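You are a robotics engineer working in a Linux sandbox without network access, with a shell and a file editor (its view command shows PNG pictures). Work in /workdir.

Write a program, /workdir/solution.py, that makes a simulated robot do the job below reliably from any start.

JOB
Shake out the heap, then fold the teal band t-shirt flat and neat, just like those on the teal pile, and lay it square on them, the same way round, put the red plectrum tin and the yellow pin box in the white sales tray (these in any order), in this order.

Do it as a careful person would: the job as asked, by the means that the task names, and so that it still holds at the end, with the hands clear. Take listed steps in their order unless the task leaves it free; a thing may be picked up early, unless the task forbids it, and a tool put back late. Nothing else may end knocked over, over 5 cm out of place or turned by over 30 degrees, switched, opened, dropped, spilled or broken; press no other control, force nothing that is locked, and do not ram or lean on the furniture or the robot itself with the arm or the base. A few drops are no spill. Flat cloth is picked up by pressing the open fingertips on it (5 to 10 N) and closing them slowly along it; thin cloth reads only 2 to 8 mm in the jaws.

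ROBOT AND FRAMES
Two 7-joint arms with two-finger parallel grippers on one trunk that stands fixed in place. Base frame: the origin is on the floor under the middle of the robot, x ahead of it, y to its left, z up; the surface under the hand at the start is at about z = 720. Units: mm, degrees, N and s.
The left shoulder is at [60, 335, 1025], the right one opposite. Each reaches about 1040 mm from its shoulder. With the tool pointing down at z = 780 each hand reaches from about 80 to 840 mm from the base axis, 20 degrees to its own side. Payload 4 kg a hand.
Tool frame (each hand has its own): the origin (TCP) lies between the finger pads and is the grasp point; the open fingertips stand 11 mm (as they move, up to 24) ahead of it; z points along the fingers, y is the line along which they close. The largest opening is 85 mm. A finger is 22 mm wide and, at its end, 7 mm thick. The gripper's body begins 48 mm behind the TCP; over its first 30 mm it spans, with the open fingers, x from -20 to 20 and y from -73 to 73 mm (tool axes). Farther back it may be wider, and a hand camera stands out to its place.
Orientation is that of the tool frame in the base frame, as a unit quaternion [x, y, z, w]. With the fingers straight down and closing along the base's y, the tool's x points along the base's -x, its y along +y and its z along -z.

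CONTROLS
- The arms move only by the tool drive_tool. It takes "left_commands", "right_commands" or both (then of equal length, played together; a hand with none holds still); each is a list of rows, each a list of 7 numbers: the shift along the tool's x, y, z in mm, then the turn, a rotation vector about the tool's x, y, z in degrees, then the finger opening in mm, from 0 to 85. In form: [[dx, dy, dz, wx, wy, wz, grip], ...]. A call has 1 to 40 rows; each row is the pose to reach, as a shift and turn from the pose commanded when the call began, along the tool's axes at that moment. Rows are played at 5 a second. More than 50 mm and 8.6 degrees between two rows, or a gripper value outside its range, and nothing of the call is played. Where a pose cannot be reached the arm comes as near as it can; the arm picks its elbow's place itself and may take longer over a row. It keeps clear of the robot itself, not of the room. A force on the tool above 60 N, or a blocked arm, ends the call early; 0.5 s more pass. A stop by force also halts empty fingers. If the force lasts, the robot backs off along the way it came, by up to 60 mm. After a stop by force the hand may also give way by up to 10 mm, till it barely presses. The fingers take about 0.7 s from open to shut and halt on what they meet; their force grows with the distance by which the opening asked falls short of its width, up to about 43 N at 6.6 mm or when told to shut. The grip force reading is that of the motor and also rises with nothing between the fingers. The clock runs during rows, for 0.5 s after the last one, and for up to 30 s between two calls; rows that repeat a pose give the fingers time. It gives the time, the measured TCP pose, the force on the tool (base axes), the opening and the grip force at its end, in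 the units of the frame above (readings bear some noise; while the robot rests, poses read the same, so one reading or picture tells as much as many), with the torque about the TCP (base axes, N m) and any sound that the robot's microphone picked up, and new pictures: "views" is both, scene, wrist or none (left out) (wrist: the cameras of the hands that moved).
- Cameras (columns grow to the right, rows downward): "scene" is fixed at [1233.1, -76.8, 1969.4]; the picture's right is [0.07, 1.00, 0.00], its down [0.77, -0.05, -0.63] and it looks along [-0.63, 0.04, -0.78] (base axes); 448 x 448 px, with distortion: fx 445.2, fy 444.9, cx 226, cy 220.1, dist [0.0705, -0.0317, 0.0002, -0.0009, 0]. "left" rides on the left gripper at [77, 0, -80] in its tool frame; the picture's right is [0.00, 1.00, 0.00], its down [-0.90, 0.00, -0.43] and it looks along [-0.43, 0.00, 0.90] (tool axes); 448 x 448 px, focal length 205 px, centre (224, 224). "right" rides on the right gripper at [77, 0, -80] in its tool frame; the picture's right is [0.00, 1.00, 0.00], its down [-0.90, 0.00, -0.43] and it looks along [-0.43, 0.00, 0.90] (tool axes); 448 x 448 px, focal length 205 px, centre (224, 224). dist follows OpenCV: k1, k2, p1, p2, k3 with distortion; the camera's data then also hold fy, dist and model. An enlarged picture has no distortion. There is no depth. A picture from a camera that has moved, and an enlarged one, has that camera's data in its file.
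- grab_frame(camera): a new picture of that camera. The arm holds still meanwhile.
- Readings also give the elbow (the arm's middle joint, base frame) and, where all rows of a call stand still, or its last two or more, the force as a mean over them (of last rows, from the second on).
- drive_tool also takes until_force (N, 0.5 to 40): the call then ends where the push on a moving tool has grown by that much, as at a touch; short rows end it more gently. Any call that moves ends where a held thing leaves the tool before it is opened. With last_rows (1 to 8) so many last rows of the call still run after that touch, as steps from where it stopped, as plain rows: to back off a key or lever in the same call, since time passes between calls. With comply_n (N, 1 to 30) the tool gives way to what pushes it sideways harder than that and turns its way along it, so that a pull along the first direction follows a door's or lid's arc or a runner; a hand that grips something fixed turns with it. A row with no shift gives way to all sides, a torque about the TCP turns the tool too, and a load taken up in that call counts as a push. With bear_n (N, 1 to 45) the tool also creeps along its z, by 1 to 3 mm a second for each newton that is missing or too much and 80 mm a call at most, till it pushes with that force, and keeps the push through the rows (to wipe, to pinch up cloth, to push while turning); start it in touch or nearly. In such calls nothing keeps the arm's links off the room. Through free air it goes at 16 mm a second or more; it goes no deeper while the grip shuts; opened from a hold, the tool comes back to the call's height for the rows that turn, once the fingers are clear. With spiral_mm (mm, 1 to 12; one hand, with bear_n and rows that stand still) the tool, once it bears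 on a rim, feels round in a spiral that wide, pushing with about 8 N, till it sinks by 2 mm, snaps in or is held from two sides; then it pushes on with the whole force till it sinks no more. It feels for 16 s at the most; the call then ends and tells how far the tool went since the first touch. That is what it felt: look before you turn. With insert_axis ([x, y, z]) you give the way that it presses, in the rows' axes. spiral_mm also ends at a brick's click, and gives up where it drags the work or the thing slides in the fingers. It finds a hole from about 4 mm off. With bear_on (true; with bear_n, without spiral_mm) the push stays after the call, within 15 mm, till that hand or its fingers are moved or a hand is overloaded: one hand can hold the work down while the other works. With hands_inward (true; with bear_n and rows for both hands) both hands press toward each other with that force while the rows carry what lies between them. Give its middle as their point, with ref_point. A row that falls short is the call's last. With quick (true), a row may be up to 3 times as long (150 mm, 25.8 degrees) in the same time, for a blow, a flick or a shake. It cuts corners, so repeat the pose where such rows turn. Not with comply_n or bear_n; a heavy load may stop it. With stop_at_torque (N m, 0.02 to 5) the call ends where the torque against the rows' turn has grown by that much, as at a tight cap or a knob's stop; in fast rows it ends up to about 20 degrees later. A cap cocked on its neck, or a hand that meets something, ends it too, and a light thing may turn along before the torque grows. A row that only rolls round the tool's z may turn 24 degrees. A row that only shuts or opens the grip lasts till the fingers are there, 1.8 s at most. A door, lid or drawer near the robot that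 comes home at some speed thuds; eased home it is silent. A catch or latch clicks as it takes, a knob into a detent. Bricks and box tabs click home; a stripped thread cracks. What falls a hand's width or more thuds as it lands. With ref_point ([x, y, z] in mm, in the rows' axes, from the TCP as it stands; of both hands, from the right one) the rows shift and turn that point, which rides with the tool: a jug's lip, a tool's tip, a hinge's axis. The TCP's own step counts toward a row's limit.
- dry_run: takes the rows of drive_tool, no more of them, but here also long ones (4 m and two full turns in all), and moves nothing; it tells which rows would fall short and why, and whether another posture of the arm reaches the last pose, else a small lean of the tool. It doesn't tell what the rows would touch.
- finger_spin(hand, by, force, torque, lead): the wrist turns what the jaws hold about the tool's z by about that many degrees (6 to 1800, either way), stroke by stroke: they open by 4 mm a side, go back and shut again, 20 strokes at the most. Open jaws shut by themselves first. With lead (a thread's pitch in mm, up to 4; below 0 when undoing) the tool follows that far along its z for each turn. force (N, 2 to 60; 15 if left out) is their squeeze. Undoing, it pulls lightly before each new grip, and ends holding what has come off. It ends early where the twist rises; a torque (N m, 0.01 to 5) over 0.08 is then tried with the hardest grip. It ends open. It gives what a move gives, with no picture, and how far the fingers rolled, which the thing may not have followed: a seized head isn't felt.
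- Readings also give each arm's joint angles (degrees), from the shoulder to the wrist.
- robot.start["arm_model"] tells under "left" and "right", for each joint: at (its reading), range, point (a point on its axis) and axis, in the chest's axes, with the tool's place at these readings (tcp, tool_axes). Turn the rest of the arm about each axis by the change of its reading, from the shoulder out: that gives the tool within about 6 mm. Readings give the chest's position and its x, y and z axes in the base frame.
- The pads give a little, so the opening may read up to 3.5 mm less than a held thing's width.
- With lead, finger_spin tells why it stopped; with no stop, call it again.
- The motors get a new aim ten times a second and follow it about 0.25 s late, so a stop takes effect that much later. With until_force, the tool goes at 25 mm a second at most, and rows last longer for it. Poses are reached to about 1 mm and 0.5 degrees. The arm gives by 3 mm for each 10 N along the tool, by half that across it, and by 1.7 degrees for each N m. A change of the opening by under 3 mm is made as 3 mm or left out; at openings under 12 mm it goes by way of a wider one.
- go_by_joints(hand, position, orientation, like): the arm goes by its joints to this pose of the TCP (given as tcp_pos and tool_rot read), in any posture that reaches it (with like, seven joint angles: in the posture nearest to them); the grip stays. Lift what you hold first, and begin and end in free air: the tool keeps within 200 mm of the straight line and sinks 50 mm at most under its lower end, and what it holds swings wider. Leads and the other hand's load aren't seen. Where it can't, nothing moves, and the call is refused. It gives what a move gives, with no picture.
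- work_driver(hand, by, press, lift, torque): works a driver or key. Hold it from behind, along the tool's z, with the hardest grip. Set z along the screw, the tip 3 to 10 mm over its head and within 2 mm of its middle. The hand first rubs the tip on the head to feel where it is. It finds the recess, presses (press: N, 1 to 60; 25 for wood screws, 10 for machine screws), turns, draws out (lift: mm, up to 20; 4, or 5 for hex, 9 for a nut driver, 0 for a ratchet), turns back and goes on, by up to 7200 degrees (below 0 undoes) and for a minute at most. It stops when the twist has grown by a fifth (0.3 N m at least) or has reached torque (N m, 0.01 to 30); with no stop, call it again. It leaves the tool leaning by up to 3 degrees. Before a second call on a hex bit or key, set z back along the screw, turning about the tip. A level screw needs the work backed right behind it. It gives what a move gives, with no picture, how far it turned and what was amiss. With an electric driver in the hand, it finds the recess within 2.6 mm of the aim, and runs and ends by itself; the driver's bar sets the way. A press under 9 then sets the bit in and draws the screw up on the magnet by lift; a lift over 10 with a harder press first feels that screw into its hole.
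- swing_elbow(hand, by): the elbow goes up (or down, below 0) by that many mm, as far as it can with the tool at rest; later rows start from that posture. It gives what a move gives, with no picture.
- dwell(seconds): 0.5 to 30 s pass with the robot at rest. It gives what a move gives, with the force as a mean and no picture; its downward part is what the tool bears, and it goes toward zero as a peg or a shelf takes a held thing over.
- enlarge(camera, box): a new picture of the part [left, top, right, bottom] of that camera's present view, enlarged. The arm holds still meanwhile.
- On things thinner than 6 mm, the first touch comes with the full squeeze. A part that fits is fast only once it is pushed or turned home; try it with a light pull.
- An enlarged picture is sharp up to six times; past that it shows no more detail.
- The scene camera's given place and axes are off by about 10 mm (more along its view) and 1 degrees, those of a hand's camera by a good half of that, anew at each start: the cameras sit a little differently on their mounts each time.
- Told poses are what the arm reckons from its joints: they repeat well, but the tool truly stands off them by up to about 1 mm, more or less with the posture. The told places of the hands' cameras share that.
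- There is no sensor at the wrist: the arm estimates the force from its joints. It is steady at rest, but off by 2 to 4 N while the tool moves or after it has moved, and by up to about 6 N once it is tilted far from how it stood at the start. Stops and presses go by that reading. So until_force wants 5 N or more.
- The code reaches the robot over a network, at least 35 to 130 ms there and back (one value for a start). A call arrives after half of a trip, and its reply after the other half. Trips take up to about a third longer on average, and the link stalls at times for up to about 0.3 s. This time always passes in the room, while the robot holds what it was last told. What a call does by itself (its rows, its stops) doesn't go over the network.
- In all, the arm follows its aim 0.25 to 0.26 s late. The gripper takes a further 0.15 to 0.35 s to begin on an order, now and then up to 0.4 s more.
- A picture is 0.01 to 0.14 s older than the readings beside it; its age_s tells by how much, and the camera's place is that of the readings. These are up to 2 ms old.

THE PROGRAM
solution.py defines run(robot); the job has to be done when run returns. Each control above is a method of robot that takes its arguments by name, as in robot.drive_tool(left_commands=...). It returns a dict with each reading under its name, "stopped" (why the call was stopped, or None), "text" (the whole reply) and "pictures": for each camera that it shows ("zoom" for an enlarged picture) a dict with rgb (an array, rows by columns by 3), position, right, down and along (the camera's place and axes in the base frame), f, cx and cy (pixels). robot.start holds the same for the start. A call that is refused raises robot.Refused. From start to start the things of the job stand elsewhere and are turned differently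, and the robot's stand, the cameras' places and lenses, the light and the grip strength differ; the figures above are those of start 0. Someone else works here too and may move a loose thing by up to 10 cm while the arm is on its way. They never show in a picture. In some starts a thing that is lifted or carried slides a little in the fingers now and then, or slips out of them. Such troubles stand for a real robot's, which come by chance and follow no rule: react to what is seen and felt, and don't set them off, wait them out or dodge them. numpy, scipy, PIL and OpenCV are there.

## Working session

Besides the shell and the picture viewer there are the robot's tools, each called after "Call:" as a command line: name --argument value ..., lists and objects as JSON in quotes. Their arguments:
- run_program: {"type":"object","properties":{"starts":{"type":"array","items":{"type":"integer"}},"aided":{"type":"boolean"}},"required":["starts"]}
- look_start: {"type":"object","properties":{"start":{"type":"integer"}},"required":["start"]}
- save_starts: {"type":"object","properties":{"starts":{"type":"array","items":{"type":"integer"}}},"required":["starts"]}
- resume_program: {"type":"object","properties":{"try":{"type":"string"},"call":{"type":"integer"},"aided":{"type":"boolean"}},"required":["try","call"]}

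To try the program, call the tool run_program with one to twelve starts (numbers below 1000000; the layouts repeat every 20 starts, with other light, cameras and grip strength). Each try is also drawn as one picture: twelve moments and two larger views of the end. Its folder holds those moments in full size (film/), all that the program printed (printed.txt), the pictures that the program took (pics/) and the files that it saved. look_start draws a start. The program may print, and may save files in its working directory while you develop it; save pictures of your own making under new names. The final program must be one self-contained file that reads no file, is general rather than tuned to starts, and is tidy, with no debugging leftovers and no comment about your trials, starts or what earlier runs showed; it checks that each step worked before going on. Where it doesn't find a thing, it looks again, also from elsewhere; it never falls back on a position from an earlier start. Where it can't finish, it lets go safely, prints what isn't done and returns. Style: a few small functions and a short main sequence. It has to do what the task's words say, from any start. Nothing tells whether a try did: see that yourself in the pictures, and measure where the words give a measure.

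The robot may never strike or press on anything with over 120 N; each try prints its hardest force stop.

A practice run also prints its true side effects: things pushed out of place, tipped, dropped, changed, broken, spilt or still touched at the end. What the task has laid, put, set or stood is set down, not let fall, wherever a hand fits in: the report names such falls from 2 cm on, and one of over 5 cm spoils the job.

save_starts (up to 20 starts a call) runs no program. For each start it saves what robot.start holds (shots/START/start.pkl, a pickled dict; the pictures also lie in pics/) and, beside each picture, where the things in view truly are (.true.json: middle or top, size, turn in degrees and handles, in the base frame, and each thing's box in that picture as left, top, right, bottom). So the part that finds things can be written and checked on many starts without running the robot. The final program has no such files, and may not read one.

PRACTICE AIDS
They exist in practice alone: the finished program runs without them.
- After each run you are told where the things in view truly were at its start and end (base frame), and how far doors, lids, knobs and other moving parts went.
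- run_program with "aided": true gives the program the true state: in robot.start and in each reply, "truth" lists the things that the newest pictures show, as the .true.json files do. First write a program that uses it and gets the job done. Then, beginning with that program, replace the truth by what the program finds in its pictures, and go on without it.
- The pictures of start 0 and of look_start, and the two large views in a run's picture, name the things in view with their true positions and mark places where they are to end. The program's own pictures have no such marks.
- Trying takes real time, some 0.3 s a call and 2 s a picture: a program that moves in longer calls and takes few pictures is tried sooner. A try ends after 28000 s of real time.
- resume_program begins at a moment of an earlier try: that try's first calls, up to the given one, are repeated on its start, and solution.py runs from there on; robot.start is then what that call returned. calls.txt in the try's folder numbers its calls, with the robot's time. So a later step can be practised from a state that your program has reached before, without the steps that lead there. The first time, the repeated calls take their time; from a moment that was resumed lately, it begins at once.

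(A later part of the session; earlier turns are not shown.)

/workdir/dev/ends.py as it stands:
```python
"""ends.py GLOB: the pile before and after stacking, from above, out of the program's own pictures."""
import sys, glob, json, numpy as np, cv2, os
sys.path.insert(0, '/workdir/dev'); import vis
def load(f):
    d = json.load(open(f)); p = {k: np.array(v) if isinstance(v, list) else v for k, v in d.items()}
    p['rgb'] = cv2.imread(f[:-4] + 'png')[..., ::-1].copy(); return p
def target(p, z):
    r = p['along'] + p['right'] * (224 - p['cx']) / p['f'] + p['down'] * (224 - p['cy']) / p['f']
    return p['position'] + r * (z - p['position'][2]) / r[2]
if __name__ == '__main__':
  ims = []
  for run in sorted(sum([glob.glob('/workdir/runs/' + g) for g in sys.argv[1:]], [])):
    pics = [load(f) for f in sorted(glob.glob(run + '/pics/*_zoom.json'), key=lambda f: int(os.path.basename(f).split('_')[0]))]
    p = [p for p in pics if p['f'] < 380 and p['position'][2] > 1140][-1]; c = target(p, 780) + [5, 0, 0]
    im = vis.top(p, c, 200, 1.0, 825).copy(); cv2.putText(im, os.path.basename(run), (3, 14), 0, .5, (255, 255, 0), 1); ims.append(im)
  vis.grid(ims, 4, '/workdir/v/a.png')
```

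Call:
run_program --starts '[116,113,119,112,114,115,117,118,121,125]'

```text
start 116: the program ran to its end; ended at 653 s after 337 calls; force stops 0; side effects: none; picture: runs/050_start116/film.png
truly, at the start (base frame, mm): teal band t-shirt middle [641.0, -167.0, 751.0], its own corners (two of the hem, then the upper outer ends) [[592.0, -214.0, 722.0], [633.0, -171.0, 722.0], [732.0, -216.0, 721.0], [551.0, -148.0, 721.0]], the middle of its top edge [722.0, -106.0, 722.0], 20% lying open; red plectrum tin middle [33.0, -784.0, 758.0], turned -126.0 degrees; tray top [-22.0, -872.0, 752.0], turned -126.0 degrees; yellow pin box middle [75.0, -730.0, 759.0], turned -126.0 degrees; blue lead plug middle [649.0, -440.0, 727.0], turned 137.0 degrees; blue lead plug middle [698.0, -490.0, 727.0], turned -46.0 degrees
truly, at the end (base frame, mm): teal band t-shirt middle [356.0, -570.0, 733.0], its own corners (two of the hem, then the upper outer ends) [[408.0, -585.0, 728.0], [370.0, -624.0, 728.0], [321.0, -686.0, 727.0], [415.0, -486.0, 721.0]], the middle of its top edge [476.0, -608.0, 724.0], 32% lying open; red plectrum tin middle [-37.0, -894.0, 762.0], turned -128.0 degrees; tray top [-22.0, -872.0, 752.0], turned -126.0 degrees; yellow pin box middle [-4.0, -849.0, 763.0], turned -126.0 degrees
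truly, parts that move: badge press plunger slides from 0 (shut) to 31 (open) mm: -0 at the start, -0 to -0 on the way, -0 at the end; badge die slide slides from 0 (shut) to 100 (open) mm: 0 at the start, 0 to 0 on the way, 0 at the end; tester test button slides from 0 (shut) to 3 (open) mm: -0 at the start, -0 to -0 on the way, -0 at the end
The folded shirt measures 227 x 205 mm, those on the pile 212 x 185 mm.
The shirt has to be begun again, as the folded shirt is not like those on the pile.
The shirt has to be begun again, as a hand stopped 131 mm short.
The shirt has to be begun again, as a hand stopped 133 mm short.
The shirt has to be begun again, as a hand stopped 132 mm short.
The shirt has to be begun again, as a hand stopped 132 mm short.
The shirt has to be begun again, as a hand stopped 156 mm short.
The shirt has to be begun again, as a hand stopped 133 mm short.
The shirt has to be begun again, as a hand stopped 155 mm short.
Not done: the shirt is not folded and on the pile.

start 113: the program ran to its end; ended at 319 s after 170 calls; force stops 0; side effects: none; picture: runs/050_start113/film.png
truly, at the start (base frame, mm): teal band t-shirt middle [682.0, 371.0, 751.0], its own corners (two of the hem, then the upper outer ends) [[692.0, 304.0, 722.0], [681.0, 362.0, 722.0], [776.0, 417.0, 721.0], [614.0, 309.0, 721.0]], the middle of its top edge [680.0, 472.0, 722.0], 20% lying open; red plectrum tin middle [652.0, -436.0, 758.0], turned -75.0 degrees; tray top [686.0, -535.0, 752.0], turned -75.0 degrees; yellow pin box middle [637.0, -370.0, 759.0], turned -75.0 degrees; white sales tray middle [686.0, -535.0, 756.0], turned -75.0 degrees
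truly, at the end (base frame, mm): teal band t-shirt middle [813.0, -438.0, 824.0], its own corners (two of the hem, then the upper outer ends) [[872.0, -389.0, 819.0], [877.0, -443.0, 819.0], [840.0, -435.0, 816.0], [791.0, -406.0, 817.0]], the middle of its top edge [910.0, -409.0, 812.0], 27% lying open; red plectrum tin middle [691.0, -554.0, 762.0], turned -74.0 degrees; tray top [683.0, -529.0, 752.0], turned -75.0 degrees; yellow pin box middle [674.0, -501.0, 763.0], turned -75.0 degrees; white sales tray middle [683.0, -529.0, 756.0], turned -75.0 degrees
truly, parts that move: tester test button slides from 0 (shut) to 3 (open) mm: -0 at the start, -0 to -0 on the way, -0 at the end; badge die slide slides from 0 (shut) to 100 (open) mm: 0 at the start, 0 to 0 on the way, 0 at the end
The folded shirt measures 208 x 196 mm, those on the pile 214 x 187 mm.

start 119: the program ran to its end; ended at 326 s after 175 calls; force stops 0; side effects: none; picture: runs/050_start119/film.png
truly, at the start (base frame, mm): teal band t-shirt middle [623.0, 314.0, 751.0], its own corners (two of the hem, then the upper outer ends) [[628.0, 247.0, 722.0], [621.0, 305.0, 721.0], [719.0, 353.0, 721.0], [551.0, 256.0, 721.0]], the middle of its top edge [627.0, 415.0, 722.0], 21% lying open; red plectrum tin middle [612.0, -505.0, 758.0], turned -86.0 degrees; tray top [625.0, -608.0, 752.0], turned -86.0 degrees; yellow pin box middle [610.0, -437.0, 759.0], turned -86.0 degrees
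truly, at the end (base frame, mm): teal band t-shirt middle [764.0, -543.0, 823.0], its own corners (two of the hem, then the upper outer ends) [[837.0, -525.0, 826.0], [827.0, -587.0, 821.0], [808.0, -536.0, 821.0], [791.0, -563.0, 820.0]], the middle of its top edge [870.0, -527.0, 812.0], 29% lying open; red plectrum tin middle [618.0, -631.0, 762.0], turned -84.0 degrees; tray top [616.0, -604.0, 752.0], turned -85.0 degrees; yellow pin box middle [612.0, -575.0, 763.0], turned -86.0 degrees; white sales tray middle [616.0, -604.0, 756.0], turned -85.0 degrees; folded teal t-shirt middle [771.0, -537.0, 800.0], turned -89.0 degrees; folded teal t-shirt middle [779.0, -529.0, 779.0], turned -88.0 degrees
truly, parts that move: badge die slide slides from 0 (shut) to 100 (open) mm: 0 at the start, 0 to 0 on the way, 0 at the end; tester test button slides from 0 (shut) to 3 (open) mm: -0 at the start, -0 to -0 on the way, -0 at the end
The folded shirt measures 213 x 201 mm, those on the pile 216 x 188 mm.

start 112: the program ran to its end; ended at 279 s after 148 calls; force stops 0; side effects: none; picture: runs/050_start112/film.png
truly, at the start (base frame, mm): teal band t-shirt middle [460.0, 429.0, 751.0], its own corners (two of the hem, then the upper outer ends) [[468.0, 362.0, 722.0], [459.0, 419.0, 721.0], [554.0, 470.0, 721.0], [391.0, 368.0, 721.0]], the middle of its top edge [460.0, 530.0, 722.0], 21% lying open; red plectrum tin middle [430.0, -320.0, 758.0], turned -99.0 degrees; tray top [421.0, -424.0, 752.0], turned -99.0 degrees; yellow pin box middle [444.0, -254.0, 759.0], turned -99.0 degrees; blue lead plug middle [620.0, 297.0, 727.0], turned -178.0 degrees; blue lead plug middle [690.0, 297.0, 727.0], turned -1.0 degrees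; folded teal t-shirt middle [592.0, -389.0, 800.0], turned -99.0 degrees; red lead plug middle [770.0, 297.0, 727.0], turned -1.0 degrees; folded teal t-shirt middle [597.0, -391.0, 779.0], turned -98.0 degrees; white sales tray middle [421.0, -424.0, 756.0], turned -99.0 degrees; black merch board middle [547.0, -381.0, 734.0], turned -99.0 degrees; folded teal t-shirt middle [591.0, -398.0, 758.0], turned -100.0 degrees; blue jack lead middle [656.0, 450.0, 724.0]; red lead plug middle [830.0, 297.0, 727.0], turned -178.0 degrees
truly, at the end (base frame, mm): teal band t-shirt middle [582.0, -389.0, 824.0], its own corners (two of the hem, then the upper outer ends) [[637.0, -392.0, 825.0], [642.0, -432.0, 821.0], [601.0, -410.0, 815.0], [609.0, -403.0, 829.0]], the middle of its top edge [685.0, -386.0, 812.0], 27% lying open; red plectrum tin middle [417.0, -450.0, 762.0], turned -101.0 degrees; tray top [421.0, -424.0, 752.0], turned -99.0 degrees; yellow pin box middle [424.0, -394.0, 763.0], turned -98.0 degrees; folded teal t-shirt middle [592.0, -389.0, 800.0], turned -99.0 degrees; folded teal t-shirt middle [597.0, -391.0, 779.0], turned -98.0 degrees; white sales tray middle [421.0, -424.0, 756.0], turned -99.0 degrees; folded teal t-shirt middle [591.0, -398.0, 758.0], turned -100.0 degrees; black merch board middle [547.0, -381.0, 734.0], turned -99.0 degrees; blue jack lead middle [656.0, 450.0, 724.0]
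The folded shirt measures 212 x 192 mm, those on the pile 214 x 185 mm.

start 114: the program ran to its end; ended at 281 s after 158 calls; force stops 0; side effects: none; picture: runs/050_start114/film.png
truly, at the start (base frame, mm): teal band t-shirt middle [471.0, 546.0, 751.0], its own corners (two of the hem, then the upper outer ends) [[477.0, 479.0, 722.0], [470.0, 537.0, 721.0], [567.0, 585.0, 721.0], [399.0, 488.0, 721.0]], the middle of its top edge [475.0, 647.0, 722.0], 20% lying open; red plectrum tin middle [487.0, -216.0, 758.0], turned -103.0 degrees; tray top [471.0, -319.0, 752.0], turned -103.0 degrees; yellow pin box middle [505.0, -150.0, 759.0], turned -103.0 degrees; blue lead plug middle [670.0, 397.0, 727.0], turned -178.0 degrees; white sales tray middle [471.0, -319.0, 756.0], turned -103.0 degrees
truly, at the end (base frame, mm): teal band t-shirt middle [629.0, -296.0, 825.0], its own corners (two of the hem, then the upper outer ends) [[667.0, -292.0, 819.0], [663.0, -316.0, 818.0], [682.0, -283.0, 815.0], [678.0, -334.0, 823.0]], the middle of its top edge [697.0, -314.0, 813.0], 26% lying open; red plectrum tin middle [467.0, -346.0, 762.0], turned -102.0 degrees; tray top [472.0, -319.0, 752.0], turned -103.0 degrees; yellow pin box middle [476.0, -291.0, 763.0], turned -102.0 degrees; folded teal t-shirt middle [644.0, -295.0, 800.0], turned -103.0 degrees; white sales tray middle [472.0, -319.0, 756.0], turned -103.0 degrees; folded teal t-shirt middle [650.0, -298.0, 779.0], turned -102.0 degrees; folded teal t-shirt middle [643.0, -301.0, 758.0], turned -104.0 degrees; black merch board middle [600.0, -284.0, 734.0], turned -103.0 degrees
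The folded shirt measures 226 x 188 mm, those on the pile 212 x 184 mm.
Trying again, as the fingers met something at the yellow pin box.

start 115: the program ran to its end; ended at 281 s after 149 calls; force stops 0; side effects: none; picture: runs/050_start115/film.png
truly, at the start (base frame, mm): teal band t-shirt middle [452.0, 539.0, 751.0], its own corners (two of the hem, then the upper outer ends) [[463.0, 472.0, 722.0], [451.0, 530.0, 722.0], [545.0, 586.0, 721.0], [385.0, 476.0, 721.0]], the middle of its top edge [448.0, 640.0, 722.0], 21% lying open; red plectrum tin middle [399.0, -284.0, 758.0], turned -89.0 degrees; tray top [407.0, -388.0, 752.0], turned -89.0 degrees; yellow pin box middle [401.0, -216.0, 759.0], turned -89.0 degrees; folded teal t-shirt middle [570.0, -325.0, 800.0], turned -89.0 degrees; folded teal t-shirt middle [577.0, -318.0, 779.0], turned -88.0 degrees; folded teal t-shirt middle [570.0, -327.0, 758.0], turned -91.0 degrees; black merch board middle [524.0, -324.0, 734.0], turned -89.0 degrees; blue lead plug middle [620.0, 397.0, 727.0], turned -178.0 degrees; white sales tray middle [407.0, -388.0, 756.0], turned -89.0 degrees; blue lead plug middle [690.0, 397.0, 727.0], turned -1.0 degrees; red lead plug middle [770.0, 397.0, 727.0], turned -1.0 degrees
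truly, at the end (base frame, mm): teal band t-shirt middle [559.0, -323.0, 823.0], its own corners (two of the hem, then the upper outer ends) [[627.0, -308.0, 824.0], [621.0, -356.0, 819.0], [593.0, -301.0, 822.0], [589.0, -357.0, 823.0]], the middle of its top edge [671.0, -323.0, 812.0], 29% lying open; red plectrum tin middle [407.0, -415.0, 762.0], turned -90.0 degrees; tray top [407.0, -388.0, 752.0], turned -89.0 degrees; yellow pin box middle [408.0, -359.0, 763.0], turned -90.0 degrees; folded teal t-shirt middle [570.0, -325.0, 800.0], turned -89.0 degrees; folded teal t-shirt middle [578.0, -318.0, 779.0], turned -88.0 degrees; white sales tray middle [407.0, -388.0, 756.0], turned -89.0 degrees; folded teal t-shirt middle [570.0, -327.0, 758.0], turned -91.0 degrees; black merch board middle [524.0, -324.0, 734.0], turned -89.0 degrees; blue jack lead middle [656.0, 550.0, 724.0]
truly, parts that move: badge die slide slides from 0 (shut) to 100 (open) mm: 0 at the start, 0 to 0 on the way, 0 at the end; tester test button slides from 0 (shut) to 3 (open) mm: -0 at the start, -0 to -0 on the way, -0 at the end
The folded shirt measures 215 x 198 mm, those on the pile 215 x 187 mm.

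start 117: the program ran to its end; ended at 664 s after 323 calls; force stops 0; side effects: none; picture: runs/050_start117/film.png
truly, at the start (base frame, mm): teal band t-shirt middle [387.0, 485.0, 751.0], its own corners (two of the hem, then the upper outer ends) [[395.0, 418.0, 722.0], [386.0, 476.0, 721.0], [482.0, 527.0, 721.0], [317.0, 424.0, 721.0]], the middle of its top edge [388.0, 586.0, 722.0], 21% lying open; red plectrum tin middle [393.0, -331.0, 758.0], turned -106.0 degrees; tray top [372.0, -433.0, 752.0], turned -106.0 degrees; yellow pin box middle [415.0, -266.0, 759.0], turned -106.0 degrees; blue lead plug middle [570.0, 347.0, 727.0], turned -178.0 degrees; blue lead plug middle [640.0, 347.0, 727.0], turned -1.0 degrees; folded teal t-shirt middle [546.0, -418.0, 800.0], turned -105.0 degrees; folded teal t-shirt middle [551.0, -419.0, 779.0], turned -104.0 degrees; black merch board middle [503.0, -405.0, 734.0], turned -106.0 degrees; folded teal t-shirt middle [544.0, -421.0, 758.0], turned -107.0 degrees; red lead plug middle [720.0, 347.0, 727.0], turned -1.0 degrees; white sales tray middle [372.0, -433.0, 756.0], turned -106.0 degrees; blue jack lead middle [606.0, 500.0, 724.0]
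truly, at the end (base frame, mm): teal band t-shirt middle [543.0, -411.0, 825.0], its own corners (two of the hem, then the upper outer ends) [[617.0, -402.0, 821.0], [597.0, -451.0, 819.0], [523.0, -431.0, 815.0], [552.0, -328.0, 834.0]], the middle of its top edge [636.0, -440.0, 813.0], 25% lying open; red plectrum tin middle [366.0, -459.0, 762.0], turned -108.0 degrees; tray top [372.0, -433.0, 752.0], turned -106.0 degrees; yellow pin box middle [380.0, -405.0, 763.0], turned -106.0 degrees; folded teal t-shirt middle [546.0, -418.0, 800.0], turned -105.0 degrees; folded teal t-shirt middle [551.0, -419.0, 779.0], turned -104.0 degrees; folded teal t-shirt middle [544.0, -421.0, 758.0], turned -107.0 degrees; black merch board middle [503.0, -405.0, 734.0], turned -106.0 degrees; white sales tray middle [372.0, -433.0, 756.0], turned -106.0 degrees; blue jack lead middle [606.0, 500.0, 724.0]; blue lead plug middle [570.0, 347.0, 727.0], turned -178.0 degrees
truly, parts that move: tester test button slides from 0 (shut) to 3 (open) mm: -0 at the start, -0 to -0 on the way, -0 at the end
The shirt has to be begun again, as the shirt would not lie flat on its print.
The folded shirt measures 202 x 185 mm, those on the pile 213 x 184 mm.

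start 118: the program ran to its end; ended at 318 s after 167 calls; force stops 0; side effects: none; picture: runs/050_start118/film.png
truly, at the start (base frame, mm): teal band t-shirt middle [327.0, 639.0, 751.0], its own corners (two of the hem, then the upper outer ends) [[325.0, 571.0, 722.0], [325.0, 629.0, 721.0], [426.0, 667.0, 721.0], [249.0, 588.0, 721.0]], the middle of its top edge [342.0, 738.0, 722.0], 20% lying open; red plectrum tin middle [308.0, -187.0, 758.0], turned -96.0 degrees; tray top [304.0, -292.0, 752.0], turned -96.0 degrees; yellow pin box middle [318.0, -120.0, 759.0], turned -96.0 degrees; blue lead plug middle [520.0, 497.0, 727.0], turned -178.0 degrees; blue jack lead middle [556.0, 650.0, 724.0]; blue lead plug middle [590.0, 497.0, 727.0], turned -1.0 degrees; red lead plug middle [670.0, 497.0, 727.0], turned -1.0 degrees; red jack lead middle [701.0, 648.0, 724.0]; folded teal t-shirt middle [473.0, -248.0, 800.0], turned -96.0 degrees; red lead plug middle [730.0, 497.0, 727.0], turned -178.0 degrees; folded teal t-shirt middle [478.0, -248.0, 779.0], turned -95.0 degrees; folded teal t-shirt middle [472.0, -256.0, 758.0], turned -98.0 degrees; black merch board middle [428.0, -243.0, 734.0], turned -96.0 degrees; tester test button middle [818.0, 510.0, 763.0], slid to -0.0 (shut 0.0, open 3.0); white sales tray middle [304.0, -292.0, 756.0], turned -96.0 degrees
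truly, at the end (base frame, mm): teal band t-shirt middle [466.0, -253.0, 824.0], its own corners (two of the hem, then the upper outer ends) [[525.0, -239.0, 817.0], [509.0, -292.0, 818.0], [492.0, -320.0, 824.0], [476.0, -266.0, 815.0]], the middle of its top edge [575.0, -260.0, 812.0], 28% lying open; red plectrum tin middle [303.0, -317.0, 762.0], turned -95.0 degrees; tray top [304.0, -291.0, 752.0], turned -96.0 degrees; yellow pin box middle [305.0, -261.0, 763.0], turned -95.0 degrees; badge press plunger middle [770.0, -540.0, 857.0], slid to -0.0 (shut 0.0, open 31.0); folded teal t-shirt middle [473.0, -248.0, 800.0], turned -96.0 degrees; blue jack lead middle [556.0, 650.0, 724.0]; folded teal t-shirt middle [479.0, -248.0, 779.0], turned -95.0 degrees; folded teal t-shirt middle [472.0, -255.0, 758.0], turned -98.0 degrees; blue lead plug middle [520.0, 497.0, 727.0], turned -178.0 degrees; blue lead plug middle [590.0, 497.0, 727.0], turned -1.0 degrees; red jack lead middle [701.0, 648.0, 724.0]; black merch board middle [428.0, -243.0, 734.0], turned -96.0 degrees
truly, parts that move: tester test button slides from 0 (shut) to 3 (open) mm: -0 at the start, -0 to -0 on the way, -0 at the end; badge press plunger slides from 0 (shut) to 31 (open) mm: -0 at the start, -0 to -0 on the way, -0 at the end
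The folded shirt measures 220 x 196 mm, those on the pile 214 x 187 mm.
Trying again, as the yellow pin box is not in the fingers.

start 121: the program ran to its end; ended at 329 s after 174 calls; force stops 0; side effects: none; picture: runs/050_start121/film.png
truly, at the start (base frame, mm): teal band t-shirt middle [663.0, 411.0, 751.0], its own corners (two of the hem, then the upper outer ends) [[666.0, 343.0, 722.0], [661.0, 401.0, 721.0], [761.0, 446.0, 721.0], [589.0, 356.0, 721.0]], the middle of its top edge [671.0, 511.0, 722.0], 20% lying open; red plectrum tin middle [644.0, -385.0, 758.0], turned -101.0 degrees; tray top [632.0, -489.0, 752.0], turned -101.0 degrees; yellow pin box middle [659.0, -319.0, 759.0], turned -101.0 degrees; white sales tray middle [632.0, -489.0, 756.0], turned -101.0 degrees; blue lead plug middle [820.0, 297.0, 727.0], turned -178.0 degrees
truly, at the end (base frame, mm): teal band t-shirt middle [778.0, -449.0, 824.0], its own corners (two of the hem, then the upper outer ends) [[837.0, -428.0, 825.0], [817.0, -455.0, 819.0], [812.0, -458.0, 825.0], [790.0, -476.0, 832.0]], the middle of its top edge [881.0, -466.0, 812.0], 28% lying open; red plectrum tin middle [620.0, -499.0, 762.0], turned -100.0 degrees; tray top [622.0, -473.0, 752.0], turned -100.0 degrees; yellow pin box middle [626.0, -442.0, 763.0], turned -99.0 degrees; white sales tray middle [622.0, -473.0, 756.0], turned -100.0 degrees; folded teal t-shirt middle [789.0, -449.0, 800.0], turned -101.0 degrees
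truly, parts that move: badge die slide slides from 0 (shut) to 100 (open) mm: 0 at the start, 0 to 0 on the way, 0 at the end
The folded shirt measures 225 x 197 mm, those on the pile 216 x 188 mm.

start 125: the program ran to its end; ended at 356 s after 183 calls; force stops 0; side effects: none; picture: runs/050_start125/film.png
truly, at the start (base frame, mm): teal band t-shirt middle [669.0, 402.0, 751.0], its own corners (two of the hem, then the upper outer ends) [[669.0, 334.0, 722.0], [667.0, 393.0, 721.0], [768.0, 433.0, 721.0], [593.0, 350.0, 721.0]], the middle of its top edge [681.0, 502.0, 722.0], 21% lying open; red plectrum tin middle [672.0, -451.0, 758.0], turned -93.0 degrees; tray top [674.0, -555.0, 752.0], turned -93.0 degrees; yellow pin box middle [678.0, -383.0, 759.0], turned -93.0 degrees; white sales tray middle [674.0, -555.0, 756.0], turned -93.0 degrees
truly, at the end (base frame, mm): teal band t-shirt middle [800.0, -499.0, 825.0], its own corners (two of the hem, then the upper outer ends) [[854.0, -480.0, 824.0], [846.0, -529.0, 819.0], [864.0, -481.0, 817.0], [833.0, -533.0, 824.0]], the middle of its top edge [889.0, -502.0, 812.0], 26% lying open; red plectrum tin middle [644.0, -567.0, 762.0], turned -89.0 degrees; tray top [647.0, -540.0, 752.0], turned -95.0 degrees; yellow pin box middle [651.0, -511.0, 763.0], turned -95.0 degrees; white sales tray middle [647.0, -540.0, 756.0], turned -95.0 degrees
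truly, parts that move: badge die slide slides from 0 (shut) to 100 (open) mm: 0 at the start, 0 to 0 on the way, 0 at the end
The folded shirt measures 220 x 192 mm, those on the pile 218 x 186 mm.
```

```bash
cd /workdir && python dev/ends.py '050*'; python dev/meas.py '050*'; cat runs/050_start116/printed.txt; tail -120 runs/050_start116/calls.txt | cut -c1-220
```

```text
The folded shirt measures 227 x 205 mm, those on the pile 212 x 185 mm.
The shirt has to be begun again, as the folded shirt is not like those on the pile.
The shirt has to be begun again, as a hand stopped 131 mm short.
The shirt has to be begun again, as a hand stopped 133 mm short.
The shirt has to be begun again, as a hand stopped 132 mm short.
The shirt has to be begun again, as a hand stopped 132 mm short.
The shirt has to be begun again, as a hand stopped 156 mm short.
The shirt has to be begun again, as a hand stopped 133 mm short.
The shirt has to be begun again, as a hand stopped 155 mm short.
Not done: the shirt is not folded and on the pile.
218 440.0 s drive_tool
219 442.9 s drive_tool
220 443.0 s enlarge
221 443.0 s enlarge
222 445.6 s drive_tool
223 447.5 s drive_tool
224 448.3 s drive_tool
225 450.9 s drive_tool
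226 455.0 s drive_tool
227 457.7 s drive_tool
228 457.8 s enlarge
229 457.9 s enlarge
230 460.3 s drive_tool
231 464.3 s drive_tool
232 465.8 s drive_tool
233 468.0 s drive_tool
234 471.5 s drive_tool
235 475.0 s drive_tool
236 475.0 s enlarge
237 475.1 s enlarge
238 477.5 s drive_tool
239 479.4 s drive_tool
240 480.9 s drive_tool
241 483.0 s drive_tool
242 487.1 s drive_tool
243 490.6 s drive_tool
244 490.6 s enlarge
245 490.7 s enlarge
246 493.1 s drive_tool
247 497.5 s drive_tool
248 499.1 s drive_tool
249 501.2 s drive_tool
250 505.3 s drive_tool
251 508.9 s drive_tool
252 508.9 s enlarge
253 509.0 s enlarge
254 511.4 s drive_tool
255 514.0 s drive_tool
256 514.8 s drive_tool
257 517.0 s drive_tool
258 520.4 s drive_tool
259 523.1 s drive_tool
260 523.2 s enlarge
261 523.2 s enlarge
262 525.7 s drive_tool
263 527.7 s drive_tool
264 528.5 s drive_tool
265 530.6 s drive_tool
266 534.6 s drive_tool
267 538.1 s drive_tool
268 538.1 s enlarge
269 538.2 s enlarge
270 540.9 s drive_tool
271 542.8 s drive_tool
272 543.5 s drive_tool
273 546.5 s drive_tool
274 550.6 s drive_tool
275 554.1 s drive_tool
276 554.2 s enlarge
277 554.3 s enlarge
278 556.8 s drive_tool
279 559.4 s drive_tool
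280 560.2 s drive_tool
281 562.5 s drive_tool
282 565.9 s drive_tool
283 569.5 s drive_tool
284 569.6 s enlarge
285 569.6 s enlarge
286 572.0 s drive_tool
287 573.9 s drive_tool
288 575.4 s drive_tool
289 577.7 s drive_tool
290 581.3 s drive_tool
291 584.8 s drive_tool
292 584.8 s enlarge
293 584.9 s enlarge
294 587.6 s drive_tool
295 591.9 s drive_tool
296 592.6 s drive_tool
297 594.8 s drive_tool
298 598.9 s drive_tool
299 601.2 s drive_tool
300 603.7 s drive_tool
301 607.0 s drive_tool
302 607.0 s enlarge
303 608.8 s drive_tool
304 608.9 s enlarge
305 610.5 s drive_tool
306 610.5 s enlarge
307 612.7 s drive_tool
308 612.8 s enlarge
309 614.5 s drive_tool
310 616.1 s drive_tool
311 617.9 s drive_tool
312 620.0 s drive_tool
313 621.6 s drive_tool
314 622.8 s drive_tool
315 625.5 s drive_tool
316 627.0 s drive_tool
317 627.1 s enlarge
318 628.9 s drive_tool
319 629.0 s enlarge
320 630.8 s drive_tool
321 630.8 s enlarge
322 632.3 s drive_tool
323 632.4 s enlarge
324 634.2 s drive_tool
325 635.8 s drive_tool
326 637.5 s drive_tool
327 639.7 s drive_tool
328 641.5 s drive_tool
329 642.5 s drive_tool
330 645.3 s drive_tool
331 647.1 s drive_tool
332 647.2 s enlarge
333 648.9 s drive_tool
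334 649.0 s enlarge
335 650.5 s drive_tool
336 650.6 s enlarge
337 653.5 s drive_toolTraceback (most recent call last):
  File "/workdir/dev/meas.py", line 19, in <module>
    a = a - (board(after, ca) - board(before, cb))
             ~~~~~^^^^^^^^^^^
  File "/workdir/dev/meas.py", line 12, in board
    return min((g.points[q].mean(0) for q in m), key=lambda q: q[0])
ValueError: min() iterable argument is empty
```

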